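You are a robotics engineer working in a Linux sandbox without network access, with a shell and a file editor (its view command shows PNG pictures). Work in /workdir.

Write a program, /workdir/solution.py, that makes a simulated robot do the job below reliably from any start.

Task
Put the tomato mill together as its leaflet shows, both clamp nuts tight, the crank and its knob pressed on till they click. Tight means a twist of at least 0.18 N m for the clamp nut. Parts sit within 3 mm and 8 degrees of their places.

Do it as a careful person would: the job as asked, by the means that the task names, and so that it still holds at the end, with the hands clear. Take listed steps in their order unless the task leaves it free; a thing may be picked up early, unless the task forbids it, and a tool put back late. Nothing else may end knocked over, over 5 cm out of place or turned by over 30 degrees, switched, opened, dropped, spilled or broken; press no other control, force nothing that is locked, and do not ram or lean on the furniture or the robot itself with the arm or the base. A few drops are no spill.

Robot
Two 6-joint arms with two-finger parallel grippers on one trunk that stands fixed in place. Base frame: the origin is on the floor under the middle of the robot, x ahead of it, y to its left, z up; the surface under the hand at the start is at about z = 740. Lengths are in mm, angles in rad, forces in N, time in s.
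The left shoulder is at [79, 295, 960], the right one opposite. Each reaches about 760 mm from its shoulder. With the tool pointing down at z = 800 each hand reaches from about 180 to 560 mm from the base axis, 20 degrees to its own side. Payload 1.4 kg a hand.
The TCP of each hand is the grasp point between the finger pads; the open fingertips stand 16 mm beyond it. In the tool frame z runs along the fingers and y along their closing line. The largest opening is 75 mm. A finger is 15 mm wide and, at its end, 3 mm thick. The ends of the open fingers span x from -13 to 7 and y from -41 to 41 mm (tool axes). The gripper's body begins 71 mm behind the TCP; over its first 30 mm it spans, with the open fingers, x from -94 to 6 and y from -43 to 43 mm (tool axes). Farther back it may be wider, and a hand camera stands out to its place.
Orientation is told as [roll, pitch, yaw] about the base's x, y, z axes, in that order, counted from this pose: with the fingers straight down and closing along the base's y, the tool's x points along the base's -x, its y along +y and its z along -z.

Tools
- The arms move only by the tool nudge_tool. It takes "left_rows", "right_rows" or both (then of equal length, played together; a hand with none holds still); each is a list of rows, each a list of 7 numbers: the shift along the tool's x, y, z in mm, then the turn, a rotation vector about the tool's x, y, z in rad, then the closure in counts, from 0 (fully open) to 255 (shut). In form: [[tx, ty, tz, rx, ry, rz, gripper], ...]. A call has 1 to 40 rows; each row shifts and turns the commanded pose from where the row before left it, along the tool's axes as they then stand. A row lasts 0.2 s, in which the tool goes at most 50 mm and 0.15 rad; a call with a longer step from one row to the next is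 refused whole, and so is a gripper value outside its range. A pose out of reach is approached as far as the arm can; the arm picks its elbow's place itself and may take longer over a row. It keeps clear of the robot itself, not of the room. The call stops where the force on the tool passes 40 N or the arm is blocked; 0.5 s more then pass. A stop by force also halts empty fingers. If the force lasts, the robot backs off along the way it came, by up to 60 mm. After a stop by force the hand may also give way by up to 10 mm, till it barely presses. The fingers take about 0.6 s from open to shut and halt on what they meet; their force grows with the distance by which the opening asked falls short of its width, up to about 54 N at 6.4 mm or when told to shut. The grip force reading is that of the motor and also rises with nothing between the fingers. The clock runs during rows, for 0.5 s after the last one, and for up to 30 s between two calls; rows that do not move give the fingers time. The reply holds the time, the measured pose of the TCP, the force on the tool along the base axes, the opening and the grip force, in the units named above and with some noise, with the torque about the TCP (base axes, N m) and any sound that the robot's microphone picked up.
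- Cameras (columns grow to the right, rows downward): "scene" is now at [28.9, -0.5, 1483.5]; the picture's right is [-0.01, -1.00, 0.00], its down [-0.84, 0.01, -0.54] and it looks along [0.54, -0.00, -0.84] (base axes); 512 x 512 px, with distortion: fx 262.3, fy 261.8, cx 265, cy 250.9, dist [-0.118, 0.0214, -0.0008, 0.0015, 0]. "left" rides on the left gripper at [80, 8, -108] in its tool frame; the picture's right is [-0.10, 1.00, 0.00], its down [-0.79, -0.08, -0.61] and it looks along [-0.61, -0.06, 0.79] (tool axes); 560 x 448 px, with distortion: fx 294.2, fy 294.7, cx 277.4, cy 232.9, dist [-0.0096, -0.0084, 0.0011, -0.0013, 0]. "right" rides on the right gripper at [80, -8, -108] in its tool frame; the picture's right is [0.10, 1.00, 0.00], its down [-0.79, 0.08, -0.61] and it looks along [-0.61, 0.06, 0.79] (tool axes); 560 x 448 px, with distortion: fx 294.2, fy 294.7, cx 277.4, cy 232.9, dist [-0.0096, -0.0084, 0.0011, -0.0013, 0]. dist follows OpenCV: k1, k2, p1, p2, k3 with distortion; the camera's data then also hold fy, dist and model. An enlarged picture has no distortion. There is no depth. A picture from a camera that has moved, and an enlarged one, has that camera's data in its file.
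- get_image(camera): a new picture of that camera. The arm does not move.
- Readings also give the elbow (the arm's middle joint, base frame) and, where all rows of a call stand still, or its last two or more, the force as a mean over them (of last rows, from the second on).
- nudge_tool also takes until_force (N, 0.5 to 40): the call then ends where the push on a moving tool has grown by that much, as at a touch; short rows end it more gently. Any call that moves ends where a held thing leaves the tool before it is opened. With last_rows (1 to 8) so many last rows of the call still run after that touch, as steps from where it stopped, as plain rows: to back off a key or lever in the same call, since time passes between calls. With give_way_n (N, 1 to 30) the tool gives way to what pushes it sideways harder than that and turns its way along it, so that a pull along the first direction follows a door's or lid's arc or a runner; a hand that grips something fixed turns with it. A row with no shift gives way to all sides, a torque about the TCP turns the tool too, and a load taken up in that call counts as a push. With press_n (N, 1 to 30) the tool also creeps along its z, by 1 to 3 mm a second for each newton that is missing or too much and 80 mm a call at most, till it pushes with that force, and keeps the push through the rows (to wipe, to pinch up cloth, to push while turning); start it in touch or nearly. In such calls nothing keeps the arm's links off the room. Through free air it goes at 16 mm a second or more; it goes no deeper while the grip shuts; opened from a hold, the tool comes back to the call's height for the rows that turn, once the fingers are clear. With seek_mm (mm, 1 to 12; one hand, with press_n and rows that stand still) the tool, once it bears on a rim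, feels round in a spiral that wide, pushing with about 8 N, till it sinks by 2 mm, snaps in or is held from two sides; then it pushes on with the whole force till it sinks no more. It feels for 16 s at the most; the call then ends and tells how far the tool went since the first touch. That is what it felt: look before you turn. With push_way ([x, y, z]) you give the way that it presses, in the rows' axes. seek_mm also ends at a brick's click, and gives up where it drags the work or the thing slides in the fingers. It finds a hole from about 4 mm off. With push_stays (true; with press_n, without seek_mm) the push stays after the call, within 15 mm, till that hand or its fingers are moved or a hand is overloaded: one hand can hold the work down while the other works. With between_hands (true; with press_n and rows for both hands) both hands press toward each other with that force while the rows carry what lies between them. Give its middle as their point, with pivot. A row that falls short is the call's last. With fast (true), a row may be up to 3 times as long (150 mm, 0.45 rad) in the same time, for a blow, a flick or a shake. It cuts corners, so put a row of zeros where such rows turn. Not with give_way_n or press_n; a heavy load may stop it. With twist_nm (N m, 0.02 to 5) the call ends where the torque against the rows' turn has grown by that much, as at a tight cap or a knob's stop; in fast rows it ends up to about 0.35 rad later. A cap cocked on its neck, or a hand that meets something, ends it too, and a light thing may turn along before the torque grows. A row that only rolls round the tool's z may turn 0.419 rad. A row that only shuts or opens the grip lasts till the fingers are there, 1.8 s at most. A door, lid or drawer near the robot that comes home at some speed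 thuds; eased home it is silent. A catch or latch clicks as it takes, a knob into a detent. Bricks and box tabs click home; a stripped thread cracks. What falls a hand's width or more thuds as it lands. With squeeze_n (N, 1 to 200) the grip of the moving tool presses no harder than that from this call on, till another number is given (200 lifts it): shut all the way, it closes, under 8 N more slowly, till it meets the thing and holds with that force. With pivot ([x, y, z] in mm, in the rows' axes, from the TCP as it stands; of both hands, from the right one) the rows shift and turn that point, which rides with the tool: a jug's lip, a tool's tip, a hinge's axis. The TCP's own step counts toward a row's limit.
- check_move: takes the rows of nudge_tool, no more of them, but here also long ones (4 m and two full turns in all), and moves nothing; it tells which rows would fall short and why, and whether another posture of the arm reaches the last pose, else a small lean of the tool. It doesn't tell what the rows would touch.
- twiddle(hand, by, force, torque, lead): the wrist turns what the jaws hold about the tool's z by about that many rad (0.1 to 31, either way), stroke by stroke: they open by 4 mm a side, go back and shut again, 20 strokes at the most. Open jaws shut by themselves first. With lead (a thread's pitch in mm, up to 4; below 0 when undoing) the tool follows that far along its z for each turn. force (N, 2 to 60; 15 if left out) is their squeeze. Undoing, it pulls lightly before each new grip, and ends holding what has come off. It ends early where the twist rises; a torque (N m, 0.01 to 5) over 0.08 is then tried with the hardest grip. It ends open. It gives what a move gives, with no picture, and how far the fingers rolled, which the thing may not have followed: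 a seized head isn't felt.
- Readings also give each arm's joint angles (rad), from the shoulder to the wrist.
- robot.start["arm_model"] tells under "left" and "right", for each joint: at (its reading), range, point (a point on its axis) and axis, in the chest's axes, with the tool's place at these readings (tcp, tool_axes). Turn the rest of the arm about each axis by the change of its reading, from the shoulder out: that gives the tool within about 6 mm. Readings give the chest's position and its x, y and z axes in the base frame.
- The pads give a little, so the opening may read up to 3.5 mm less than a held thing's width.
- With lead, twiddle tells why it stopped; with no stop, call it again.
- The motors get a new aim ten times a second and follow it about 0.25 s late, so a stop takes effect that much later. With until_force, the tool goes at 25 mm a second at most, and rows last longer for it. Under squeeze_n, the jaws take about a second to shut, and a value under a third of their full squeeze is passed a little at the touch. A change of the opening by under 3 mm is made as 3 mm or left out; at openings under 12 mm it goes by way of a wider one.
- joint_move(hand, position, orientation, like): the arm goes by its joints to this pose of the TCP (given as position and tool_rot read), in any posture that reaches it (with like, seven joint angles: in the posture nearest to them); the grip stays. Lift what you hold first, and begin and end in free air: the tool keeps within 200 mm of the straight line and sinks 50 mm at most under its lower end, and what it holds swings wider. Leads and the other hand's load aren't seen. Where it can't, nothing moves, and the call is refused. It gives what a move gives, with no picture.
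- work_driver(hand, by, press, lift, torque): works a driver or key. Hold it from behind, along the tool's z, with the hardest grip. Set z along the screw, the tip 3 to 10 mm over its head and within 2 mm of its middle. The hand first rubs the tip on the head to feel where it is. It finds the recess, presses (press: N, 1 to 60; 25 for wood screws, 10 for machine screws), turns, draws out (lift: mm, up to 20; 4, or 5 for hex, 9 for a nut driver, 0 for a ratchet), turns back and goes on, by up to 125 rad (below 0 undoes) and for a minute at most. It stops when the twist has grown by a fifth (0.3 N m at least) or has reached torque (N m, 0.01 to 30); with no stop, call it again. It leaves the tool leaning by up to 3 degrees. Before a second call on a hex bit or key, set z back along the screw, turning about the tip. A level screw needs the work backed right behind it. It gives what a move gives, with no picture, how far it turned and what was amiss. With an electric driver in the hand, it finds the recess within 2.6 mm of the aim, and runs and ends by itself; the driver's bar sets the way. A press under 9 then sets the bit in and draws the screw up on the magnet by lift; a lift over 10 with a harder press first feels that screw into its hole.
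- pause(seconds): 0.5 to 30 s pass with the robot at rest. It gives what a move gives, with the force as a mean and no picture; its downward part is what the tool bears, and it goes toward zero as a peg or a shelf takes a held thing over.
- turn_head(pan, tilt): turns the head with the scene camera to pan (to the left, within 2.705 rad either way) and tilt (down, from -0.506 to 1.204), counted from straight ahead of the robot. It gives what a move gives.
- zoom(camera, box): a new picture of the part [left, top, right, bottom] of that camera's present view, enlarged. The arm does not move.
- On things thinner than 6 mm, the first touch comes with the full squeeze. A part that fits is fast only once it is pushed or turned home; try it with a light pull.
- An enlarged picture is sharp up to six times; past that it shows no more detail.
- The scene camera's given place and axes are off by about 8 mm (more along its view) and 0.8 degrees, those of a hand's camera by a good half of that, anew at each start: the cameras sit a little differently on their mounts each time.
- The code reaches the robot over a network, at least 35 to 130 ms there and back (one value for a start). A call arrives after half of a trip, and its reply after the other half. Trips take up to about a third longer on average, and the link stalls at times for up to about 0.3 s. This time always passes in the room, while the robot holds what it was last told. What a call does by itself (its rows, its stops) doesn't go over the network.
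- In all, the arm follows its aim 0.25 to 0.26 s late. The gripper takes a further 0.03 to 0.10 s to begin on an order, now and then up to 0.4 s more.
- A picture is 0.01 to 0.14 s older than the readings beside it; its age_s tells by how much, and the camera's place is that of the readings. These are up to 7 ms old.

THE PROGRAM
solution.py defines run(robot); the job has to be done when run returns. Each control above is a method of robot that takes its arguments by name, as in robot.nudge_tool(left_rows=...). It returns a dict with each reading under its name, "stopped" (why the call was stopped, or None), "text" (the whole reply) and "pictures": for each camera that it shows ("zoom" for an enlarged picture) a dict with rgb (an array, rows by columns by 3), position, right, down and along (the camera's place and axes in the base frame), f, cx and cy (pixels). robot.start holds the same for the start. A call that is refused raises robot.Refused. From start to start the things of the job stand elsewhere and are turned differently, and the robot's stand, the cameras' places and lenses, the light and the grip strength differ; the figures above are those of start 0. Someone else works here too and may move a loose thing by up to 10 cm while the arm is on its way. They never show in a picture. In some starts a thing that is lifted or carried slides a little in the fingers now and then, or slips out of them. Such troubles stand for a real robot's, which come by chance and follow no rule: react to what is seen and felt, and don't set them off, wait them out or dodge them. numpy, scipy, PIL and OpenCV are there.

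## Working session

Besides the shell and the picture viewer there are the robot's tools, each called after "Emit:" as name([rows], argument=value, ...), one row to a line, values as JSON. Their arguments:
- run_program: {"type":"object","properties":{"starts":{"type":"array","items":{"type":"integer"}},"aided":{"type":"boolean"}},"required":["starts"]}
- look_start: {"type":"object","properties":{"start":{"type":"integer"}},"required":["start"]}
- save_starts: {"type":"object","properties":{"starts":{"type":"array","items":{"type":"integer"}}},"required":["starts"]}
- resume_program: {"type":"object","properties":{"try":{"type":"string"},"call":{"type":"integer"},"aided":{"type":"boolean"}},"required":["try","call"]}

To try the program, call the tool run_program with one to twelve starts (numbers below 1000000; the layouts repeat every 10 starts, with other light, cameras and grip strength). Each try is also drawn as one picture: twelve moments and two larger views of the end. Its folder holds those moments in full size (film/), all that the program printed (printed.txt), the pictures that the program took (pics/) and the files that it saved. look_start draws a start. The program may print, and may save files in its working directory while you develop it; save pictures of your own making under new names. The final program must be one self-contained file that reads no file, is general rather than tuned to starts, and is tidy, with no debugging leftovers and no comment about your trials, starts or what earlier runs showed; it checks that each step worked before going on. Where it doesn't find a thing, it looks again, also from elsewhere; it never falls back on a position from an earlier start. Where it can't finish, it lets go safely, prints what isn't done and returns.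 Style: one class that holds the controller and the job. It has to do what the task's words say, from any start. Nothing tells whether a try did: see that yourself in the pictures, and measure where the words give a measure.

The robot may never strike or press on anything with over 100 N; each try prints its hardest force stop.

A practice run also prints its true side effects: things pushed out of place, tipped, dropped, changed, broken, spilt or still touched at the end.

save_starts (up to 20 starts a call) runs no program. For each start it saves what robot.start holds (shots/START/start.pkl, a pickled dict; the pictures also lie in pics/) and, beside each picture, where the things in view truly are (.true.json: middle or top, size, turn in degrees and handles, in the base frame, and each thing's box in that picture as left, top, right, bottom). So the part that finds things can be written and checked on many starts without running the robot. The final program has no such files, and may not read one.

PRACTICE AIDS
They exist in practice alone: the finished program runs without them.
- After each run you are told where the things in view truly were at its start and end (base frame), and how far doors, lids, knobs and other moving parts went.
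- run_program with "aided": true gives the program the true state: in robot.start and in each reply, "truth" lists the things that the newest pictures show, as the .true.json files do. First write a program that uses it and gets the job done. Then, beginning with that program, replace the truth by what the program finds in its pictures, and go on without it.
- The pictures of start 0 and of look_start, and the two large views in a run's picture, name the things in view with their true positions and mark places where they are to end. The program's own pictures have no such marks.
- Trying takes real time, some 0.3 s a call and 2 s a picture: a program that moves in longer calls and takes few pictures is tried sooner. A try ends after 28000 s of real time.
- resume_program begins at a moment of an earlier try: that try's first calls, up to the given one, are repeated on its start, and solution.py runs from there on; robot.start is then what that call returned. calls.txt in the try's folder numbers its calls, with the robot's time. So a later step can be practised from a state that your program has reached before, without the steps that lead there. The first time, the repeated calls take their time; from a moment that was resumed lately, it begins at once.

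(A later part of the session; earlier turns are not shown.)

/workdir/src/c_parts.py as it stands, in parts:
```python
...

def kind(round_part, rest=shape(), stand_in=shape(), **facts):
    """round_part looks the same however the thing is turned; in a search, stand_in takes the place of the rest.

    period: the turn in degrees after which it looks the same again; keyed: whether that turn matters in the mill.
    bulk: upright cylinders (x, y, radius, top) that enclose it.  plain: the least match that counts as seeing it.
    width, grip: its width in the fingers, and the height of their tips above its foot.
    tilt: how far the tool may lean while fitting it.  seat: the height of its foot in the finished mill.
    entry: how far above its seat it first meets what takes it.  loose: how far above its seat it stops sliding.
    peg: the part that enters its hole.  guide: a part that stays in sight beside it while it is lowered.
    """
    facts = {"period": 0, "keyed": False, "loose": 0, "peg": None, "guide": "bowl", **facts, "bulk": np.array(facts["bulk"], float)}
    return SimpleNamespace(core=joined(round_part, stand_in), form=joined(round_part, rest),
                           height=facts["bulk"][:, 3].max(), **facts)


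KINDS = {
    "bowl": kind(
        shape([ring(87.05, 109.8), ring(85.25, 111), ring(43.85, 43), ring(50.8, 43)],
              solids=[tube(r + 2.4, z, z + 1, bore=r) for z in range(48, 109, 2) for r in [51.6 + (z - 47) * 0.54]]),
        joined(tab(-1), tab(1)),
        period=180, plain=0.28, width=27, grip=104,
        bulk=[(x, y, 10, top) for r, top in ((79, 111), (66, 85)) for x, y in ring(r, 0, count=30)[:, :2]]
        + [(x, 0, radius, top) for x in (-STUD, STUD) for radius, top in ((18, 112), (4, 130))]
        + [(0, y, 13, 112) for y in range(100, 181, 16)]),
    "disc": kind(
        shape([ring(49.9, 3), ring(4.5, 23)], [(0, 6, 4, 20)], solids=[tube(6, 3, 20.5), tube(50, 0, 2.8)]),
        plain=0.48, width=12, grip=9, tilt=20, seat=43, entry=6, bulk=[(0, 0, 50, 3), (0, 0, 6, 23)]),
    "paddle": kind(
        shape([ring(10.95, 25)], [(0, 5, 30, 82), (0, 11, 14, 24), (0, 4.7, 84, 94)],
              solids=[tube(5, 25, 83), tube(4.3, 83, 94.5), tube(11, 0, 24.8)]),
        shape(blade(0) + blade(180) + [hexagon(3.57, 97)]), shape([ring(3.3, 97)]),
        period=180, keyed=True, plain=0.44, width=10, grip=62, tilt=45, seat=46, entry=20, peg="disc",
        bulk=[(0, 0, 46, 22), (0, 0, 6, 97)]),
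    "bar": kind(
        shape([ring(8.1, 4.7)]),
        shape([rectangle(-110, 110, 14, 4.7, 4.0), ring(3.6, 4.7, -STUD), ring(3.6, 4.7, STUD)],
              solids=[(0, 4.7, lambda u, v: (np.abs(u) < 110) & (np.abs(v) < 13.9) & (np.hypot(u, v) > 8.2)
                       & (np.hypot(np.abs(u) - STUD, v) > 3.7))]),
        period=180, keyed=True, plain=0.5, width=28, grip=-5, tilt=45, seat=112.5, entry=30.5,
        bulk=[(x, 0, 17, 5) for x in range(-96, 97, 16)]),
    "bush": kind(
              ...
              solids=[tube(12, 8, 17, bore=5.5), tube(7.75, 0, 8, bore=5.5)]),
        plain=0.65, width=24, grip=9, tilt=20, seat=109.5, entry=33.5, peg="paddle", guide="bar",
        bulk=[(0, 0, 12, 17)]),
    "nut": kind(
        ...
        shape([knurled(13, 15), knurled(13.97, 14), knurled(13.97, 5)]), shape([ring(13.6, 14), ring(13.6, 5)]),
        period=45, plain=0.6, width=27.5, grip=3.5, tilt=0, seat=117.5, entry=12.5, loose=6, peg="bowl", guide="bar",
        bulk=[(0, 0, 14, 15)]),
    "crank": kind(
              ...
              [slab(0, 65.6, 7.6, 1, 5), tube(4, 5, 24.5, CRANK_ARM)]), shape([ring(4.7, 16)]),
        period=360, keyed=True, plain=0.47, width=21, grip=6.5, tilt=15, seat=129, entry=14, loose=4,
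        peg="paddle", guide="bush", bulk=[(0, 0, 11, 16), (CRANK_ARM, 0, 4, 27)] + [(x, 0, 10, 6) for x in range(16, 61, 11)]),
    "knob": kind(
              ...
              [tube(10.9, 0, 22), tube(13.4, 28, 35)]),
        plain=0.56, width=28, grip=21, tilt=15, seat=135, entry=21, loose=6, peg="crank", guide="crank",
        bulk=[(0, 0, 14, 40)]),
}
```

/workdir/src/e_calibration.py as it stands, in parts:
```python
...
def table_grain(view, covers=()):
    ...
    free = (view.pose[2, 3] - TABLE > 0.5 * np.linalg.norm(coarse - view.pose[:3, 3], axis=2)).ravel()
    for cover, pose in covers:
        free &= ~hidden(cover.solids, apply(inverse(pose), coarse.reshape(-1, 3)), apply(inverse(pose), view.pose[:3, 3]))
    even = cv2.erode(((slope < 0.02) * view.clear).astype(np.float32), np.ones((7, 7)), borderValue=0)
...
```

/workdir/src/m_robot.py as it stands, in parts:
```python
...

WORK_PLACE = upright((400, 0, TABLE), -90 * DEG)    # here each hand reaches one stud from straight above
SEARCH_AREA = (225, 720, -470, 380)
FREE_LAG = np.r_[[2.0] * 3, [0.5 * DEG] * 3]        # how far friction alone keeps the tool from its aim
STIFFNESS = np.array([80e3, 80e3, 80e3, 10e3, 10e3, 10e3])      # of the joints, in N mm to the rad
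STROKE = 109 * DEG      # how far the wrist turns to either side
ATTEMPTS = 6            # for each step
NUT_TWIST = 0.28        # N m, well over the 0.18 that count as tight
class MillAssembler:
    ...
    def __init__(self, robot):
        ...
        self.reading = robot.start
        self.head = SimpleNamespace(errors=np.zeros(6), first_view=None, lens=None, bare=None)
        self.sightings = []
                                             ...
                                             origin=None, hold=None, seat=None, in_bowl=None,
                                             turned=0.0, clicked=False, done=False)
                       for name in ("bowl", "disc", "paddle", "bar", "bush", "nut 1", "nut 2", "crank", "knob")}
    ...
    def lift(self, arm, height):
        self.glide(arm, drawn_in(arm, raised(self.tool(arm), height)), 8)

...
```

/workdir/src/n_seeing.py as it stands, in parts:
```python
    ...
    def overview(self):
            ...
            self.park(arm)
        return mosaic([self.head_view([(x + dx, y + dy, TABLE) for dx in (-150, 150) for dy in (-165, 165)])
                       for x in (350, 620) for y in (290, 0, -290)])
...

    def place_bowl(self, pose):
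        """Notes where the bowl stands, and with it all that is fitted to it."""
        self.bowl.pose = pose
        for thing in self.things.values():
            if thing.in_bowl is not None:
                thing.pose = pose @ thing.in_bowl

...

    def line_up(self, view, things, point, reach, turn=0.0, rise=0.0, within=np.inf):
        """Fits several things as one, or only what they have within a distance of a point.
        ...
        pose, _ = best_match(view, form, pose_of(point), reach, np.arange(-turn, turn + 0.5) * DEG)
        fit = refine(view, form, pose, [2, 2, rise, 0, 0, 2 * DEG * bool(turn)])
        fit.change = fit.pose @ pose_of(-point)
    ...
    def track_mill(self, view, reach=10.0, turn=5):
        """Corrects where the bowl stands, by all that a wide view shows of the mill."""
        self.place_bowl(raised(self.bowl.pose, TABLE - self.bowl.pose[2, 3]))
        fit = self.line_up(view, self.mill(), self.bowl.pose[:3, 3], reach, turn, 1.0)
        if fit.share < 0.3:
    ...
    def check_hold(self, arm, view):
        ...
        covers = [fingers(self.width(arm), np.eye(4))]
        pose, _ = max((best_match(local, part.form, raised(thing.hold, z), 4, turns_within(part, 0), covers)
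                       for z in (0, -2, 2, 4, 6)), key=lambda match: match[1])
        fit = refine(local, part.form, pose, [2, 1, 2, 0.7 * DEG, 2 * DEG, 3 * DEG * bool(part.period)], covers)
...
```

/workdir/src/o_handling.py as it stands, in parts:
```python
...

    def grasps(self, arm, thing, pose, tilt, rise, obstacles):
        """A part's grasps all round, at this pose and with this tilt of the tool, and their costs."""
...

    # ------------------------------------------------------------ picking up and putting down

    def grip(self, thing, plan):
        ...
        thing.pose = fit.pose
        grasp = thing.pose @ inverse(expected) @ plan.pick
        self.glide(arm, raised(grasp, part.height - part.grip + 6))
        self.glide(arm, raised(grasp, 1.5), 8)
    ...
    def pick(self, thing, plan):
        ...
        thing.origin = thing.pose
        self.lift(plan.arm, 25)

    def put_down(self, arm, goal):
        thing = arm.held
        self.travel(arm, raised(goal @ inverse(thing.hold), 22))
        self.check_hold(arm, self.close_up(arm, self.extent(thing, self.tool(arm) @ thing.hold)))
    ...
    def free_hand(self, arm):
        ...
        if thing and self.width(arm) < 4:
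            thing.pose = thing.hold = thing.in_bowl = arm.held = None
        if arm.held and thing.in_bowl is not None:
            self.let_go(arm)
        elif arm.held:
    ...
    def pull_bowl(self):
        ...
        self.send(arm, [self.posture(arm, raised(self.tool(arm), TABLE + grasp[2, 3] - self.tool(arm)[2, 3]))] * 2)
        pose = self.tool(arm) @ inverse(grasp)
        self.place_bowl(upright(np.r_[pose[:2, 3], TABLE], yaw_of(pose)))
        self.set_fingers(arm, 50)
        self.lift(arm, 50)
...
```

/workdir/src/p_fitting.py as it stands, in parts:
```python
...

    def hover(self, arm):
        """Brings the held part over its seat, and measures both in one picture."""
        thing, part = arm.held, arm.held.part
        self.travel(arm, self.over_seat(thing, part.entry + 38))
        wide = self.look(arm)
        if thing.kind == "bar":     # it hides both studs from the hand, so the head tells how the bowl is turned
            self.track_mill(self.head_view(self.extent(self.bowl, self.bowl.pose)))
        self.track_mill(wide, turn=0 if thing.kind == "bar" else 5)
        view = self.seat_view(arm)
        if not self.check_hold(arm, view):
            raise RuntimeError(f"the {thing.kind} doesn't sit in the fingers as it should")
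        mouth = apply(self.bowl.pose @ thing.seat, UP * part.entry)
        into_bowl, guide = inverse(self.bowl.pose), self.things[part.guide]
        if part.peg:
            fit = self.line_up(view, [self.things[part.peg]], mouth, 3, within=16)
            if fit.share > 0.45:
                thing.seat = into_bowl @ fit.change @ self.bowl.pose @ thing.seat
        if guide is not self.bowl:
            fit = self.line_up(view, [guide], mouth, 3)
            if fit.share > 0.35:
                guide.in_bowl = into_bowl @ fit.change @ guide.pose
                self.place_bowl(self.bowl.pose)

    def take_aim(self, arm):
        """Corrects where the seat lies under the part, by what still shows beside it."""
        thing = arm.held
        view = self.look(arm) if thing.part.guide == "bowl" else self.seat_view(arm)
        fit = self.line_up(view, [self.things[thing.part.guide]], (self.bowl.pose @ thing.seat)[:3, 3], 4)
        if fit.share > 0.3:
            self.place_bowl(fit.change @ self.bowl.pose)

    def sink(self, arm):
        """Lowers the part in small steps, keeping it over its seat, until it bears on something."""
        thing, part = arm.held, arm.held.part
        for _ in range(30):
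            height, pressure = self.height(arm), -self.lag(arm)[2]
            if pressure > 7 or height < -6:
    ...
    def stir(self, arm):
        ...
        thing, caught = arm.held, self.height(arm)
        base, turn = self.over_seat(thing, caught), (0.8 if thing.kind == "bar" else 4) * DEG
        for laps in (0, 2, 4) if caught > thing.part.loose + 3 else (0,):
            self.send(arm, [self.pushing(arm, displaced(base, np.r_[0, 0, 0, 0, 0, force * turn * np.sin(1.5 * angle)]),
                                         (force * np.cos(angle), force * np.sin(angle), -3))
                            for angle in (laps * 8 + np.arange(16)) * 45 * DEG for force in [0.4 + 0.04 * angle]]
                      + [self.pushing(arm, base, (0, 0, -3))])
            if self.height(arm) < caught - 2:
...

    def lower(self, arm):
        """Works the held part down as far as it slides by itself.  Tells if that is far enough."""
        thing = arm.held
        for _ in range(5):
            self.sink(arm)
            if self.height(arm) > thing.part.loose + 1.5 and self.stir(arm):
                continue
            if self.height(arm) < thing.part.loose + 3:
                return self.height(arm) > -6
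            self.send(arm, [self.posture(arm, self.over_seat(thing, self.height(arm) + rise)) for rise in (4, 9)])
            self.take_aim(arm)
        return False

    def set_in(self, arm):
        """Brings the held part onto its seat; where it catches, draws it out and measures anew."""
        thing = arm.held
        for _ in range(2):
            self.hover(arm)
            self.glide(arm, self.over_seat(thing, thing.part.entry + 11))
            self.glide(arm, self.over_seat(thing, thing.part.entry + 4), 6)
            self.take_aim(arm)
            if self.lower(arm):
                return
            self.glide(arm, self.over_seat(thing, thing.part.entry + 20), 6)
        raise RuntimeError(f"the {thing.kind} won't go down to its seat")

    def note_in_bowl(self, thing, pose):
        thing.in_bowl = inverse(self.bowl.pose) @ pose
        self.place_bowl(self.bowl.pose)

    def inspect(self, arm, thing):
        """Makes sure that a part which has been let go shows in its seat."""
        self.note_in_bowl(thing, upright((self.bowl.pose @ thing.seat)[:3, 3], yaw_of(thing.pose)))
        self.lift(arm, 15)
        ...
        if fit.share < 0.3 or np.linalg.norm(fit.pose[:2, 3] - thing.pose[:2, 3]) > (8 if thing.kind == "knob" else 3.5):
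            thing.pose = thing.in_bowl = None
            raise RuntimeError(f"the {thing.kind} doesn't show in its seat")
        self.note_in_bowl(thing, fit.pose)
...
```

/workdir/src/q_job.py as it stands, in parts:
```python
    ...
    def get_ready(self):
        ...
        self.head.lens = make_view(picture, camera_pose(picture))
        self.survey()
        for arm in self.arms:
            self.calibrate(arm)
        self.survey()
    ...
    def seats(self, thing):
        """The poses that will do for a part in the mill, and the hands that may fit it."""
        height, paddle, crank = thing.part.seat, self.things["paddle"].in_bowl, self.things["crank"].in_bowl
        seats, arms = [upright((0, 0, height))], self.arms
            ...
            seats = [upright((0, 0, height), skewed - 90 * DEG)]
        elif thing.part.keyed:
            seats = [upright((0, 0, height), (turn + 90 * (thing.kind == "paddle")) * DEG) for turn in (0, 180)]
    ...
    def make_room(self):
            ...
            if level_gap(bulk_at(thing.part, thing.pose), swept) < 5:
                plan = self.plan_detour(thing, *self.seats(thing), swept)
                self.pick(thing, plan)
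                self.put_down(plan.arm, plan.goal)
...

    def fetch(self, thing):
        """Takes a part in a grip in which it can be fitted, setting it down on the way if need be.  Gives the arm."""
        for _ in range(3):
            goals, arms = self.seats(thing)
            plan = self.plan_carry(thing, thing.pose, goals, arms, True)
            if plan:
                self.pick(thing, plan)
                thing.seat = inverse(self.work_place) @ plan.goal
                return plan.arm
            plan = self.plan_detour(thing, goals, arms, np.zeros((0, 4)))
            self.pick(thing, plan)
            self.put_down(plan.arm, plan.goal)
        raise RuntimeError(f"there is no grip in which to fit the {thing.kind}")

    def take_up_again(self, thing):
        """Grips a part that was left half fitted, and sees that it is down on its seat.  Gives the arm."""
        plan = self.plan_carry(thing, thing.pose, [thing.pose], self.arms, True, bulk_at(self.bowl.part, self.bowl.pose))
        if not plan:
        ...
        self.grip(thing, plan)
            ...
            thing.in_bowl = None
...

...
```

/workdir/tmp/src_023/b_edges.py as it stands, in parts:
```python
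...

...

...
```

```bash
cd /workdir && cp -r src tmp/src_027 && cat > tmp/e1.py <<'E'
import sys; sys.path.insert(0,'tools')
from ed import *
# ---- edges
between('b_edges.py','def shape(','def tube(','''def shape(edges=(), posts=(), rims=(), solids=()):
    """What shows of a thing.

    edges: sharp edges.  posts: upright cylinders (x, radius, z0, z1), seen by their two sides.
    rims: bodies seen from above by their silhouettes, each as its plan (anticlockwise) and its profile of (outward, z).
    solids: what hides edges, as (z0, z1, test of x and y).  lie: the pose of all these, if the thing has toppled.
    """
    return SimpleNamespace(edges=list(edges), posts=list(posts), rims=list(rims), solids=list(solids), lie=np.eye(4))


def joined(*shapes):
    return shape(*(sum((getattr(s, kind) for s in shapes), []) for kind in ("edges", "posts", "rims", "solids")))


''')
between('b_edges.py','def hidden(','def outline(','''def hidden(form, pose, points, eye):
    """Which points a thing at this pose hides from the eye."""
    points, eye = (apply(inverse(pose @ form.lie), place) for place in (points, eye))
    result, rays = np.zeros(len(points), bool), unit(eye - points)
    steep = np.where(np.abs(rays[:, 2:]) < 1e-3, 1e-3, rays[:, 2:])
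    for z0, z1, inside in form.solids:
        near, far = np.maximum(np.sort(((z0, z1) - points[:, 2:]) / steep), 0.4).T
        way = near[:, None] + np.outer(np.minimum(far - near, 2.5 * (z1 - z0)), np.linspace(0, 1, int((z1 - z0) / 2) + 2))
        result |= inside(points[:, :1] + rays[:, :1] * way, points[:, 1:2] + rays[:, 1:2] * way).any(1) & (far > near)
    return result


''')
sub('b_edges.py','''    local = apply(inverse(pose), eye)
''','''    own = pose @ form.lie
    local = apply(inverse(own), eye)
''')
sub('b_edges.py','if away > 0.12 * local[2]:','if away > 0.12 * abs(local[2]):')
between('b_edges.py','    points = apply(pose, rows[:, :3])','def in_picture','''    points = apply(own, rows[:, :3])
    seen = ~np.any([hidden(*cover, points, eye) for cover in [(form, pose), *covers]], 0)
    return points[seen], rows[seen, 3:] @ own[:3, :3].T


''')
sub('e_calibration.py','''    for cover, pose in covers:
        free &= ~hidden(cover.solids, apply(inverse(pose), coarse.reshape(-1, 3)), apply(inverse(pose), view.pose[:3, 3]))''','''    for cover in covers:
        free &= ~hidden(*cover, coarse.reshape(-1, 3), view.pose[:3, 3])''')
# ---- parts
between('c_parts.py','def kind(','KINDS = {','''def kind(round_part, rest=shape(), stand_in=shape(), **facts):
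    """round_part looks the same however the thing is turned; in a search, stand_in takes the place of the rest.

    period: the turn in degrees after which it looks the same again; keyed: whether that turn matters in the mill.
    bulk: upright cylinders (x, y, radius, top) that enclose it.  plain: the least match that counts as seeing it.
    width, grip: its width in the fingers, and the height of their tips above its foot.
    every: the degrees between its grasps.  tilts: how the tool may lean while fitting it.
    seat: the height of its foot in the finished mill.  clicks: whether it is a push fit.
    entry: how far above its seat it first meets what takes it.  loose: how far above its seat it may stop sliding.
    peg: the part that enters its hole.  guides: parts that stay in sight beside it while it is lowered.
    """
    usual = dict(period=0, keyed=False, every=10, loose=0, clicks=False, weight=0, peg=None, righted=None)
    part = SimpleNamespace(core=joined(round_part, stand_in), form=joined(round_part, rest), **{**usual, **facts})
    part.bulk = np.array(part.bulk, float)
    part.height = part.bulk[:, 3].max()
    return part


def toppled(form, lean, grip_at, width, spin=0):
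    """A part that has fallen over toward x by `lean` degrees, in a frame on the table under the point to grip it at.

    righted is the pose of that frame once a hand has swung the part back as far as the table lets it.
    """
    def resting(degrees):
        pose = pose_of(axes=rotation([0, degrees * DEG, 0])) @ upright((0, 0, 0), spin * DEG) @ inverse(pose_of(grip_at))
        return shifted(pose, -UP * apply(pose, points)[:, 2].min())

    points = np.vstack(form.edges)[:, :3]
    part = kind(form, period=360 * (lean < 180), keyed=True, every=180, plain=0.5, width=width, grip=2.5,
                tilts=(38, -32), righted=resting(max(lean - 70, 0)) @ inverse(resting(lean)),
                bulk=[(x, y, 3, z) for x, y, z in apply(resting(lean), points[::7])])
    part.form.lie = part.core.lie = resting(lean)
    return part


''')
sub('c_parts.py','plain=0.48, width=12, grip=9, tilt=20, seat=43, entry=6, bulk=[(0, 0, 50, 3), (0, 0, 6, 23)]),','''plain=0.48, width=12, grip=9, tilts=range(0, 21, 5), seat=43, entry=6, guides=["bowl"],
        bulk=[(0, 0, 50, 3), (0, 0, 6, 23)]),''')
sub('c_parts.py','''grip=62, tilt=45, seat=46, entry=20, peg="disc",
        bulk''','''grip=62, tilts=range(0, 46, 5), seat=46, entry=20,
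        peg="disc", guides=["bowl", "disc"], bulk''')
sub('c_parts.py','shape([rectangle(-110, 110, 14, 4.7, 4.0), ring(3.6, 4.7, -STUD), ring(3.6, 4.7, STUD)],','shape([rectangle(-110, 110, 14, z, 4.0) for z in (0, 4.7)] + [ring(3.6, 4.7, x) for x in (-STUD, STUD)],')
sub('c_parts.py','''grip=-5, tilt=45, seat=112.5, entry=30.5,
        bulk''','''grip=-5, tilts=range(0, 46, 5), seat=112.5, entry=30.5,
        weight=1.5, guides=["bowl", "disc", "paddle"], bulk''')
sub('c_parts.py','''grip=9, tilt=20, seat=109.5, entry=33.5, peg="paddle", guide="bar",
        bulk''','''grip=10, tilts=range(0, 21, 5), seat=109.5, entry=33.5, loose=2.5,
        peg="paddle", guides=["bar"], bulk''')
sub('c_parts.py','''tilt=0, seat=117.5, entry=12.5, loose=6, peg="bowl", guide="bar",
        bulk''','''tilts=[0], seat=117.5, entry=12.5, loose=6,
        peg="bowl", guides=["bar"], bulk''')
sub('c_parts.py','''grip=6.5, tilt=15, seat=129, entry=14, loose=4,
        peg="paddle", guide="bush", bulk=[''','''grip=8, tilts=range(0, 16, 5), seat=129, entry=14, loose=4,
        clicks=True, peg="paddle", guides=["bush", "bar"],
        bulk=[''')
sub('c_parts.py','''tilt=15, seat=135, entry=21, loose=6, peg="crank", guide="crank",
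        bulk=[(0, 0, 14, 40)]),
}
''','''tilts=range(0, 16, 5), seat=135, entry=21, loose=6, clicks=True,
        peg="crank", guides=["crank"], bulk=[(0, 0, 14, 40)]),
}

BUSH_ALL_ROUND = joined(KINDS["bush"].form, shape([ring(5.47, 0), ring(7.75, 8)], [(0, 7.75, 0, 8)]))
NUT_ALL_ROUND = joined(KINDS["nut"].core, shape([ring(3.25, 0), ring(7, 0)], [(0, 7, 0, 5), (0, 13.6, 5, 14)],
                                                solids=[tube(7, 0, 5)]))
KNOB_ALL_ROUND = shape([ring(4.5, 0), ring(10.95, 0), ring(13.9, 28.2), ring(11, 39.2)],
                       [(0, 10.95, 1, 20), (0, 13.9, 28, 35)], solids=KINDS["knob"].form.solids + [tube(11, 22, 39)])
CRANK_ALL_ROUND = shape([ring(10.95, 0), ring(10.3, 15.5), ring(3, 27, CRANK_ARM), hexagon(5.15, 0), hexagon(5.15, 16),
                         rectangle(9, 66, 7.6, 0.4), rectangle(9, 66, 7.6, 5.6)],
                        [(0, 11, 0, 14), (CRANK_ARM, 4, 7, 24)], solids=KINDS["crank"].form.solids)
LIES = {
    "bush": [toppled(BUSH_ALL_ROUND, lean, (0, 0, 12.5), 24) for lean in (62, 90, 180)],
    "nut": [toppled(NUT_ALL_ROUND, lean, (0, 0, 11), 27.5) for lean in (90, 180)],
    "crank": [toppled(CRANK_ALL_ROUND, 90, (CRANK_ARM, 0, 19), 8, spin) for spin in (90, -90)],
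    "knob": [toppled(KNOB_ALL_ROUND, lean, (0, 0, 31), 28) for lean in (84, 180)],
}
''')
# ---- finding
between('d_finding.py','def candidates(',None,'''def candidates(view, form, height, area, count, turns=(0.0,)):
    """The poses within the area (x0, x1, y0, y1) at which an outline meets the most edges."""
    x0, x1, y0, y1 = area
    places, scores = [], []
    for x in np.arange(x0 + 45, x1 + 45, 90):
        for y in np.arange(y0 + 45, y1 + 45, 90):
            shifts, by_turn = zip(*(match_grid(view, form, upright((x, y, height), turn), 45, 1.5 if len(turns) == 1 else 2.25)
                                    for turn in turns))
            places.append(np.c_[shifts[0] + (x, y), np.take(turns, np.argmax(by_turn, 0))])
            scores.append(np.max(by_turn, 0))
    places, scores = np.vstack(places), np.concatenate(scores)
    for _ in range(count):
        x, y, turn = places[scores.argmax()]
        scores[np.abs(places[:, :2] - (x, y)).max(1) < 8] = -np.inf
        yield upright((x, y, height), turn)


def colour_at(view, pose, points):
    return np.median(sample(view.rgb, project(view, apply(pose, points[:, :3]))), 0)


def colours_fit(view, name, part, pose):
    """Tells the small round parts from each other and from the food on the white board."""
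    if name not in ("nut", "knob", "bush"):
        return True
    top, middle = (colour_at(view, pose, ring(radius, part.height)) for radius in (8.5, 1))
    if part is not KINDS[name]:
        return (redness(colour_at(view, pose, ring(6, part.height / 2))) > 0.11) != (name == "bush")
    if (redness(top) > 0.11) == (name == "bush") or (middle[0] < 0.65 * top[0]) == (name == "knob"):
        return False
    if "table" not in view.cache:
        view.cache["table"] = np.median(view.rgb[view.clear > 0.5][::7])
    return name != "knob" or colour_at(view, pose, ring(26, 0)).mean() < 1.5 * view.cache["table"]


def turns_within(part, degrees):
    """The turns to try for a part whose own turn is known to so many degrees; a nut's never is."""
    degrees = min(degrees if part.period > 90 else 180, part.period / 2)
    return np.arange(-degrees, degrees + 1, 1.5) * DEG


def find(view, name, part, area, height=TABLE):
    """Likely poses of a part that rests at this height within the area, as (score, pose)."""
    lying = part is not KINDS[name] and part.period
    turns = np.arange(0, 360, 6 if name == "crank" else 15) * DEG if lying else [0.0]
    for pose in candidates(view, part.core, height, area, 4 if name in ("bowl", "disc") else 25, turns):
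        if colours_fit(view, name, part, pose):
            pose, _ = best_match(view, part.form, pose, 2.5, turns_within(part, 9 if lying else 180))
            pose = refine(view, part.form, pose, [2, 2, 0, 0, 0, 3 * DEG * bool(part.period)], slack=1.5).pose
            score = best_match(view, part.form, pose, 0)[1]
            if score > part.plain:
                yield score, pose


def looks_changed(before, now, part, pose):
    """Whether two views differ where this part would be."""
    points = apply(pose, part.bulk[:, [0, 1, 3]])
    old, new = (sample(view.rgb, project(view, points)) + 20 for view in (before, now))
    return np.abs(np.log(new / old)).max(1).mean() > 0.15


def along_handle(view, pose):
    """The bowl's pose, turned so that its y axis points along the red handle."""
    def stands_out(turned):
        left, middle, right = (redness(sample(view.rgb, project(view, apply(turned, path([(x, 115, 100), (x, 180, 100)])[:, :3])))).mean()
                               for x in (-14, 0, 14))
        return middle - max(left, right)

    return max((upright(pose[:3, 3], yaw * DEG) for yaw in range(360)), key=stands_out)
''')
E
python3 tmp/e1.py && ./build.sh && cat > tmp/v2.py <<'E'
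import sys; sys.path.insert(0,'tools')
from dv import *
def overs(run):
    R=records(run); out=[]; n=0
    for i,r in enumerate(R):
        n=n+1 if r[0]=='zoom' and r[1]['camera']=='scene' else 0
        if n==6: out.append(i); n=0
    return [mosaic([make_view(p,camera_pose(p)) for p in [pic(R[c][2]) for c in range(l-5,l+1)]]) for l in (out[0],out[-1])]
if __name__=='__main__':
  for run,name in (('028_start50','bush'),('028_start52','bush'),('027_start40','crank'),('028_start53','knob'),('028_start54','nut')):
    a,v=overs(run); t0=time.time(); o=[]
    for k,part in enumerate([KINDS[name]]+LIES[name]):
        part.plain=0.3
        o+=[(round(float(s),2),k,*p[:2,3].round().astype(int).tolist(),int(yaw_of(p)/DEG),bool(looks_changed(a,v,part,p))) for s,p in find(v,name,part,SEARCH_AREA)]
    o.sort(reverse=True); print(run,name,'%.0fs'%(time.time()-t0),o[:7])
  for run in ('027_start42','027_start49','027_start40','028_start50'):
    for v in overs(run):
        s,p=max(find(v,'bowl',KINDS['bowl'],SEARCH_AREA),key=lambda e:e[0]); print(run,round(s,2),p[:2,3],round(yaw_of(p)/DEG,1),round(yaw_of(along_handle(v,p))/DEG), [(round(float(s),2),h) for h in (740,752) for s,p in find(v,'bar',KINDS['bar'],SEARCH_AREA,h)])
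E
python3 tmp/v2.py
```

```text
1765 solution.py
028_start50 bush 12s [(0.77, 3, 407, -209, 0, True), (0.72, 0, 407, -209, 0, True), (0.58, 1, 403, -207, 147, True), (0.58, 1, 321, 252, 28, True), (0.57, 1, 318, 260, 28, True), (0.56, 2, 766, -152, -97, False), (0.55, 2, 764, -143, 81, False)]
028_start52 bush 15s [(0.55, 2, 643, -292, 65, False), (0.54, 2, 755, 88, 94, False), (0.54, 2, 399, 231, 41, True), (0.52, 1, 402, 234, 44, True), (0.49, 1, 647, -174, -64, False), (0.49, 1, 587, -191, 31, False), (0.48, 2, 624, 399, -57, False)]
027_start40 crank 56s [(0.69, 2, 627, 19, 89, True), (0.65, 2, 622, 19, 89, True), (0.63, 1, 627, -2, -88, True), (0.62, 1, 627, 8, -86, True), (0.59, 2, 646, 20, 90, True), (0.58, 2, 558, 4, -86, True), (0.58, 1, 635, 8, -86, True)]
028_start53 knob 9s [(0.95, 0, 420, 202, 0, False), (0.52, 1, 714, 380, -124, False), (0.51, 1, 430, 208, 24, True), (0.5, 2, 418, 198, 0, True), (0.47, 2, 412, 199, 0, True), (0.44, 1, 414, 195, -138, True), (0.43, 1, 648, 379, -114, False)]
028_start54 nut 8s [(0.9, 0, 325, -14, -20, False), (0.9, 0, 256, 100, -2, True), (0.68, 1, 436, 245, -155, True), (0.67, 1, 662, 389, -147, False), (0.6, 2, 326, -14, 0, False), (0.6, 2, 258, 101, 0, True), (0.59, 1, 595, 389, -146, False)]
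027_start42 0.71 [ 584.25 -131.99] 3.8 7 [(0.75, 740), (0.87, 752)]
027_start42 0.35 [399.38   6.32] 38.8 -89 []
027_start49 0.73 [525.92 -33.01] -0.3 4 [(0.9, 740), (0.88, 752)]
027_start49 0.38 [401.89  -2.79] 39.2 -88 []
027_start40 0.58 [562.73  50.34] 3.2 6 [(0.91, 740), (0.73, 752)]
027_start40 0.35 [386.18   3.96] 39.1 -87 []
028_start50 0.72 [572.27  65.15] 3.5 6 [(0.91, 740), (0.85, 752)]
028_start50 0.72 [572.13  65.27] 3.5 6 [(0.92, 740), (0.85, 752)]
```

```bash
cd /workdir && cat > tmp/e2.py <<'E'
import sys; sys.path.insert(0,'tools')
from ed import *
between('d_finding.py','def looks_changed(',None,'''def fresh_spots(before, now, bare, obstacles):
    """Places of the table where something lies that wasn't there before, and that is none of the obstacles."""
    old, new = (sample(blurred(view.rgb, 1.5), project(view, MAP_POINTS)) + 20 for view in (before, now))
    fresh = ((np.abs(np.log(new / old)).max(2) > 0.2) & (bare == 0)).astype(np.float32)
    for x, y, radius, top in obstacles[obstacles[:, 3] > TABLE]:
        ends = (on_level(now, project(now, [(x, y, TABLE), (x, y, top)]), TABLE)[:, :2] - MAP_CORNER)[:, ::-1]
        cv2.line(fresh, *ends.round().astype(int).tolist(), 0, int(2.2 * radius) + 6)
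    fresh, spots = blurred(fresh, 7), []
    while fresh.max() > 0.25 and len(spots) < 4:
        i, j = np.unravel_index(fresh.argmax(), fresh.shape)
        spots.append(MAP_POINTS[i, j])
        cv2.circle(fresh, (int(j), int(i)), 45, 0, -1)
    return spots


def along_handle(view, pose):
    """The bowl's pose, turned so that its y axis points along the red handle."""
    def stands_out(turned):
        left, middle, right = redness(sample(view.rgb, project(view, apply(turned, lines)))).mean(1)
        return middle - max(left, right)

    lines = np.array([path([(x, 115, 108), (x, 180, 108)])[:, :3] for x in (-14, 0, 14)])
    return max((upright(pose[:3, 3], yaw * DEG) for yaw in range(360)), key=stands_out)
''')
sub('d_finding.py','''            shifts, by_turn = zip(*(match_grid(view, form, upright((x, y, height), turn), 45, 1.5 if len(turns) == 1 else 2.25)
                                    for turn in turns))''','''            shifts, by_turn = zip(*(match_grid(view, form, upright((x, y, height), turn), 45, 1.5) for turn in turns))''')
# ---- planning
sub('f_planning.py','''    spheres += [(x, y, -82, 19)''','''    spheres += [(-80, side * (width / 2 + 10), -60, 11) for side in (-1, 1)]
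    spheres += [(x, y, -82, 19)''')
sub('f_planning.py','''        gap[0] = min(gap[0], centres[0, 2] - TABLE - 15)                                # the camera over the table
''','''        gap[0] = min(gap[0], centres[0, 2] - TABLE - 15)                                # the camera over the table
        gap[:7] = np.minimum(gap[:7], centres[:7, 2] - TABLE)                           # and the fingers' heels
''')
# ---- robot
sub('m_robot.py','''WORK_PLACE = upright((400, 0, TABLE), -90 * DEG)    # here each hand reaches one stud from straight above
''','''WORK_PLACE = upright((400, 0, TABLE), -90 * DEG)    # here each hand reaches one stud from straight above
SAG = 0.7               # over the mill, the hands hang this much lower than their models have it
''')
sub('m_robot.py','lens=None, bare=None)','lens=None, bare=None, fresh=[])')
sub('m_robot.py','turned=0.0, clicked=False, done=False)','dropped=False, catches=0, turned=0.0, clicked=False, done=False)')
sub('m_robot.py','self.glide(arm, drawn_in(arm, raised(self.tool(arm), height)), 8)','self.glide(arm, displaced(drawn_in(arm, raised(self.tool(arm), height)), -self.lag(arm)), 8)')
# ---- seeing
between('n_seeing.py','        return mosaic([self.head_view','    def place_bowl(','''        view = mosaic([self.head_view([(x + dx, y + dy, TABLE) for dx in (-150, 150) for dy in (-165, 165)])
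                       for x in (350, 620) for y in (290, 0, -290)])
        view.fingers = []
        return view

    def identify(self, view, area, things, however=False):
        """Gives poses to those of these things that the view shows within the area, upright or however they lie."""
        found = []
        for name in sorted({thing.kind for thing in things}):
            parts = [KINDS[name]] + LIES.get(name, []) * however
            heights = TABLE + BAR_REST * np.array([1, 0.5, 0][:3 if however else 1]) if name == "bar" else [TABLE]
            found += [(score, name, part, pose) for part in parts for height in heights
                      for score, pose in find(view, name, part, area, height)]
        for _, name, part, pose in sorted(found, key=lambda entry: -entry[0]):
            taken = any(np.linalg.norm(thing.pose[:2, 3] - pose[:2, 3]) < 21
                        for thing in self.things.values() if thing.pose is not None and thing.in_bowl is None)
            waiting = [thing for thing in things if thing.kind == name and thing.pose is None]
            if waiting and not taken:
                waiting[0].pose, waiting[0].part = pose, part

    def survey(self):
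        """Finds the bowl and all loose parts anew.  One that isn't seen has no pose afterwards."""
        view, head = self.overview(), self.head
        if head.first_view is None:
            head.first_view = view
        head.bare = cv2.distanceTransform(table_grain(view)[1].astype(np.uint8), cv2.DIST_L2, 3)
        loose = [thing for thing in self.things.values() if thing.in_bowl is None]
        for thing in loose:
            thing.pose, thing.part = None, KINDS[thing.kind]
        self.identify(view, SEARCH_AREA, loose)
        if self.bowl.pose is None:
            raise RuntimeError("the bowl isn't to be seen")
        self.place_bowl(along_handle(view, self.bowl.pose))
        self.track_mill(view, 3)
        bar = self.things["bar"]
        if bar.pose is not None and bar.origin is None:
            self.blocks = np.c_[apply(bar.pose, [(-50, 0, 0), (50, 0, 0)])[:, :2], [(21, TABLE + BAR_REST)] * 2]
        head.fresh = fresh_spots(head.first_view, view, head.bare,
                                 np.vstack([self.obstacles(), (*self.bowl.pose[:2, 3], 92, TABLE + 111)]))

    def look_down_on(self, arm, place):
        """Takes the hand to where its camera sees this place from above.  Tells if it reaches there."""
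        axes = tool_axes(-60 * DEG * arm.side, 10 * DEG)
        tool = drawn_in(arm, pose_of((*(place[:2] + 0.4 * (TABLE + 150 - place[2]) * axes[:2, 0]), TABLE + 210), axes))
        if joint_room(arm, tool) <= 0:
            return False
        self.park(self.other(arm))
        self.set_fingers(arm, 75)
        self.travel(arm, tool)
        return True

    def search_table(self, thing, places, radius):
        """Looks for a part round these places with the hands' cameras, until it is found."""
        for x, y, _ in places:
            arm = self.arms[int(y < self.bowl.pose[1, 3])]
            if thing.pose is None and self.look_down_on(arm, np.array([x, y, TABLE])):
                view = self.close_up(arm, ring(radius + 20, TABLE)[:, :3] + (x, y, 0))
                self.identify(view, (x - radius, x + radius, y - radius, y + radius), [thing], True)

    def search_seat(self, thing):
        """Looks whether a part that was on its way into the mill is in its seat, or has caught above it."""
        seat, part = self.bowl.pose @ thing.seat, thing.part
        arm = self.arms[int(seat[1, 3] < 0)]
        if not self.look_down_on(arm, seat[:3, 3]):
            return
        view = self.look(arm)
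        self.track_mill(view)
        pose, score = max((best_match(view, part.form, raised(self.bowl.pose @ thing.seat, height), 3,
                                      turns_within(part, 12), self.covers(view, thing))
                           for height in np.arange(0, part.entry + 1, 2)), key=lambda match: match[1])
        if score > 0.8 * part.plain:
            self.note_in_bowl(thing, pose)

    def search(self, thing):
        """Finds out where and how a part lies that has been dropped, or that the head doesn't see."""
        radius = 90 if thing.kind in ("bar", "crank") else 45
        supposed = [] if thing.pose is None else [thing.pose[:3, 3]]
        thing.pose = None
        self.search_table(thing, supposed, radius)
        if thing.pose is None and thing.seat is not None:
            self.search_seat(thing)
        self.search_table(thing, self.head.fresh, radius)
        self.search_table(thing, [self.bowl.pose[:3, 3] + (130, aside, 0) for aside in (60, -60)], 90)
        if thing.pose is None:
            raise RuntimeError(f"the {thing.kind} isn't to be found")
        thing.dropped = thing.part is not KINDS[thing.kind] or thing.kind == "bar"

''')
sub('n_seeing.py','''        self.bowl.pose = pose
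        for thing in self.things.values():
            if thing.in_bowl is not None:
                thing.pose = pose @ thing.in_bowl''','''        self.bowl.pose = upright((*pose[:2, 3], TABLE + SAG), yaw_of(pose))
        for thing in self.things.values():
            if thing.in_bowl is not None:
                thing.pose = self.bowl.pose @ thing.in_bowl''')
sub('n_seeing.py','turn=0.0, rise=0.0, within','turn=0.0, within')
sub('n_seeing.py','[2, 2, rise, 0, 0,','[2, 2, 0, 0, 0,')
sub('n_seeing.py','''        self.place_bowl(raised(self.bowl.pose, TABLE - self.bowl.pose[2, 3]))
''','')
sub('n_seeing.py','reach, turn, 1.0)','reach, turn)')
sub('n_seeing.py','''        pose, _ = max((best_match(local, part.form, raised(thing.hold, z), 4, turns_within(part, 0), covers)
                       for z in (0, -2, 2, 4, 6)), key=lambda match: match[1])''','''        turns = turns_within(part, 24 if thing.kind == "crank" else 3)
        pose, _ = max((best_match(local, part.form, raised(thing.hold, z), 5, turns, covers)
                       for z in range(-4, 7, 2)), key=lambda match: match[1])''')
# ---- handling
between('o_handling.py','    def grasps(','    # ------------------------------------------------------------ picking up','''    def plan_carry(self, part, start, goals, arms, tilts, rise, at_start, at_goal):
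        """The easiest way to take a part from a pose to one of the goals in one grip, or None.

        It is to come down on its goal from `rise` above; at_start and at_goal are the obstacles there.
        """
        best, spheres = None, hand_spheres(part.width + GAPE)
        for arm in arms:
            for tilt in tilts:
                if best and 0.4 * tilt > best.cost:
                    continue
                grasps = np.array([grasp_at(part, np.zeros(3), yaw * DEG, tilt * DEG) for yaw in range(0, 360, part.every)])
                picks = grasp_costs(arm, start @ grasps, part.height - part.grip + 15, spheres, at_start)
                for goal in goals if np.isfinite(picks).any() else ():
                    puts = grasp_costs(arm, goal @ grasps, rise, spheres, at_goal)
                    i, j = [(picks + puts).argmin()] * 2 if part.keyed else (picks.argmin(), puts.argmin())
                    cost = picks[i] + puts[j] + 0.4 * abs(tilt)
                    if cost < (best.cost if best else np.inf):
                        best = SimpleNamespace(arm=arm, cost=cost, pick=start @ grasps[i],
                                               goal=goal @ grasps[j] @ inverse(grasps[i]))
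        return best

    def plan_onward(self, thing, start, obstacles):
        """The carry from this pose into the mill or, for a part that has toppled, back toward its foot."""
        part = thing.part
        if part.righted is not None:
            return self.plan_carry(part, start, [start @ part.righted], self.arms, part.tilts, 25, obstacles, obstacles)
        goals, arms = self.seats(thing)
        return self.plan_carry(part, start, goals, arms, part.tilts, part.entry + 38, obstacles,
                               bulk_at(self.bowl.part, self.work_place))

    def room_at(self, part, pose, obstacles):
        """How far a part at this pose is from the obstacles; nothing unless it is well on the bare table."""
        bulk = bulk_at(part, pose)
        bare = sample(self.head.bare, (bulk[:, :2] - MAP_CORNER)[:, ::-1]) - bulk[:, 2]
        return level_gap(bulk, obstacles) * (bare.min() > (8 if part.righted is None else 30))

    def plan_detour(self, thing, keep_free):
        """A carry to a free spot of the table from which the part can go onward."""
        part, now = thing.part, self.obstacles(thing)
        later = np.vstack([self.obstacles(thing, self.bowl), bulk_at(self.bowl.part, self.work_place)])
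        turns = (0, -40, 40) if part.righted is None else (0, -40, 40, -80, 80)
        arms, spots = self.seats(thing)[1], []
        for x in range(260, 521, 20):
            for y in range(-380, 381, 20):
                for turn in turns if part.keyed else (0,):
                    pose = upright((x, y, TABLE), yaw_of(thing.pose) + turn * DEG)
                    gap = self.room_at(part, pose, np.vstack([now, keep_free]))
                    if gap > 25:
                        stretch = min(np.linalg.norm(pose[:2, 3] - arm.chain.points[0, :2]) for arm in arms)
                        way = np.linalg.norm(pose[:2, 3] - thing.pose[:2, 3])
                        spots.append((0.2 * way + max(stretch - 370, 0) + 2 * max(65 - gap, 0), pose))
        plans = []
        for rank, pose in sorted(spots, key=lambda spot: spot[0])[:300]:
            onward = self.plan_onward(thing, pose, later)
            plan = onward and self.plan_carry(part, thing.pose, [pose], self.arms, range(0, 46, 5), 25, now, now)
            if plan:
                plans.append((plan.cost + onward.cost + 0.1 * rank, plan))
            if len(plans) == 6:
                break
        if not plans:
            raise RuntimeError(f"there is no way to bring the {thing.kind} within reach")
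        return min(plans, key=lambda entry: entry[0])[1]

''')
sub('c_parts.py','period=180, keyed=True, plain=0.5,','period=180, keyed=True, every=180, plain=0.5,')
sub('o_handling.py','''        grasp = thing.pose @ inverse(expected) @ plan.pick
''','''        grasp = raised(thing.pose @ inverse(expected) @ plan.pick, max(TABLE - expected[2, 3] - part.grip, 0))
''')
sub('o_handling.py','self.lift(plan.arm, 25)','self.lift(plan.arm, CARRY)')
sub('o_handling.py','self.travel(arm, raised(goal @ inverse(thing.hold), 22))','self.travel(arm, drawn_in(arm, raised(goal @ inverse(thing.hold), CARRY)))')
sub('m_robot.py','ATTEMPTS = 6 ','''CARRY = 45.0            # parts are carried at least this high, over the food on the table
ATTEMPTS = 6 ''')
sub('o_handling.py','''            thing.pose = thing.hold = thing.in_bowl = arm.held = None
''','''            thing.pose = thing.hold = thing.in_bowl = arm.held = None
            thing.dropped = True
''')
sub('o_handling.py','''        pose = self.tool(arm) @ inverse(grasp)
        self.place_bowl(upright(np.r_[pose[:2, 3], TABLE], yaw_of(pose)))
''','''        self.place_bowl(self.tool(arm) @ inverse(grasp))
''')
# ---- fitting
between('p_fitting.py','    def hover(','    def sink(','''    def hover(self, arm):
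        """Brings the held part over its seat, and measures both in one picture."""
        thing, part = arm.held, arm.held.part
        self.travel(arm, self.over_seat(thing, part.entry + 38))
        wide = self.look(arm)
        if thing.kind == "bar":     # it hides both studs from the hand, so the head tells how the bowl is turned
            self.track_mill(self.head_view(self.extent(self.bowl, self.bowl.pose)))
        self.track_mill(wide, turn=0 if thing.kind == "bar" else 5)
        view = self.seat_view(arm)
        if not self.check_hold(arm, view):
            raise RuntimeError(f"the {thing.kind} doesn't sit in the fingers as it should")
        mouth, into_bowl = apply(self.bowl.pose @ thing.seat, UP * part.entry), inverse(self.bowl.pose)
        if part.peg:
            fit = self.line_up(view, [self.things[part.peg]], mouth, 3, within=16)
            if fit.share > 0.45:
                thing.seat = into_bowl @ fit.change @ self.bowl.pose @ thing.seat
        for guide in (self.things[name] for name in part.guides):
            fit = self.line_up(view, [guide], mouth, 3)
            if fit.share > 0.35:
                self.note_in_bowl(guide, fit.change @ guide.pose)

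    def take_aim(self, arm):
        """Corrects where the seat lies under the part, by what still shows beside it.

        For a part that keeps catching, it aims a little to another side each time.
        """
        thing, seat = arm.held, (self.bowl.pose @ arm.held.seat)[:3, 3]
        if thing.part.guides:
            fit = self.line_up(self.seat_view(arm), [self.things[name] for name in thing.part.guides], seat, 3.5)
        else:
            fit = self.line_up(self.look(arm), [other for other in self.mill() if other is not thing], seat, 3.5)
        if fit.share > 0.3:
            aside = rotation(UP * 2.4 * thing.catches)[:, 0] * 1.5 * (thing.catches > 1)
            self.place_bowl(shifted(fit.change @ self.bowl.pose, aside))

''')
sub('c_parts.py',' guides=["bowl"],\n        bulk=[(0, 0, 50, 3)','\n        bulk=[(0, 0, 50, 3)')
sub('c_parts.py',' guides=["bowl", "disc"],','')
sub('c_parts.py',' guides=["bowl", "disc", "paddle"],','')
sub('c_parts.py','peg=None, righted','peg=None, guides=[], righted')
sub('p_fitting.py','''        base, turn = self.over_seat(thing, caught), (0.8 if thing.kind == "bar" else 4) * DEG
''','''        base, turn = self.over_seat(thing, caught), (0.8 if thing.kind == "bar" else 4) * DEG
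        down, vigour = thing.part.weight - 3, 1.4 if thing.kind in ("bar", "nut") else 1.0
''')
sub('p_fitting.py','(force * np.cos(angle), force * np.sin(angle), -3))','(force * np.cos(angle), force * np.sin(angle), down))')
sub('p_fitting.py','[0.4 + 0.04 * angle]]','[0.4 + 0.04 * vigour * angle]]')
sub('p_fitting.py','base, (0, 0, -3))]','base, (0, 0, down))]')
between('p_fitting.py','    def lower(','    def note_in_bowl(','''    def lower(self, arm):
        """Works the held part down as far as it slides by itself.  Tells if that is far enough."""
        thing, before = arm.held, arm.held.catches
        for _ in range(8):
            self.sink(arm)
            if self.height(arm) > thing.part.loose + 1.5 and self.stir(arm):
                continue
            if self.height(arm) < thing.part.loose + 3:
                return self.height(arm) > -6
            thing.catches += 1
            if thing.catches == before + 3:
                break
            self.send(arm, [self.posture(arm, self.over_seat(thing, self.height(arm) + rise)) for rise in (4, 9)])
            self.take_aim(arm)
        return False

    def set_in(self, arm):
        """Brings the held part onto its seat; where it catches, draws it out and measures anew."""
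        thing = arm.held
        if thing.part.seat < 100:
            self.travel(arm, drawn_in(arm, self.over_seat(thing, 150 - thing.part.seat)))
            self.track_mill(self.look(arm))
        for _ in range(3):
            self.hover(arm)
            self.glide(arm, self.over_seat(thing, thing.part.entry + 11))
            self.glide(arm, self.over_seat(thing, thing.part.entry + 4), 6)
            self.take_aim(arm)
            if self.lower(arm):
                return
            self.lift(arm, thing.part.entry + 15 - self.height(arm))
        raise RuntimeError(f"the {thing.kind} won't go down to its seat")

''')
sub('p_fitting.py','''            thing.pose = thing.in_bowl = None
''','''            thing.in_bowl, thing.dropped = None, True
''')
# ---- job
sub('q_job.py','''        self.survey()
        self.search_table()
''','''        self.survey()
''')
sub('q_job.py','height, paddle, crank = thing.part.seat,','height, paddle, crank = KINDS[thing.kind].seat,')
sub('q_job.py','elif thing.part.keyed:','elif thing.kind in ("paddle", "bar"):')
sub('q_job.py','''                plan = self.plan_detour(thing, *self.seats(thing), swept)
''','''                if thing.dropped:
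                    self.search(thing)
                plan = self.plan_detour(thing, swept)
''')
between('q_job.py','    def fetch(','    def fit(','''    def fetch(self, thing):
        """Takes a part in a grip in which it can be fitted, and gives the arm.

        If need be, it first sets the part down elsewhere, or stands it up.
        """
        for _ in range(8):
            if thing.pose is None or thing.dropped:
                self.search(thing)
            plan = self.plan_onward(thing, thing.pose, self.obstacles(thing))
            if plan and thing.part.righted is None:
                self.pick(thing, plan)
                thing.seat = inverse(self.work_place) @ plan.goal
                return plan.arm
            ...
        raise RuntimeError(f"there is no grip in which to fit the {thing.kind}")

    def take_up_again(self, thing):
        """Grips a part that was left half fitted, and sees that it is down on its seat.  Gives the arm."""
        part, bowl = thing.part, bulk_at(self.bowl.part, self.bowl.pose)
        plan = self.plan_carry(part, thing.pose, [thing.pose], self.arms, part.tilts, part.entry + 15, bowl, bowl)
        if not plan:
            raise RuntimeError(f"the {thing.kind} is out of reach")
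        self.grip(thing, plan)
        thing.seat = upright(thing.seat[:3, 3], yaw_of(thing.seat if thing.kind == "bar" else inverse(self.bowl.pose) @ thing.pose))
        if not thing.turned and not self.lower(plan.arm):
            thing.in_bowl = None
            raise RuntimeError(f"the {thing.kind} won't go down to its seat")
        return plan.arm

''')
sub('q_job.py','elif thing.part.loose:','elif thing.part.clicks:')
E
python3 tmp/e2.py && ./build.sh
```

```text
1825 solution.py
```

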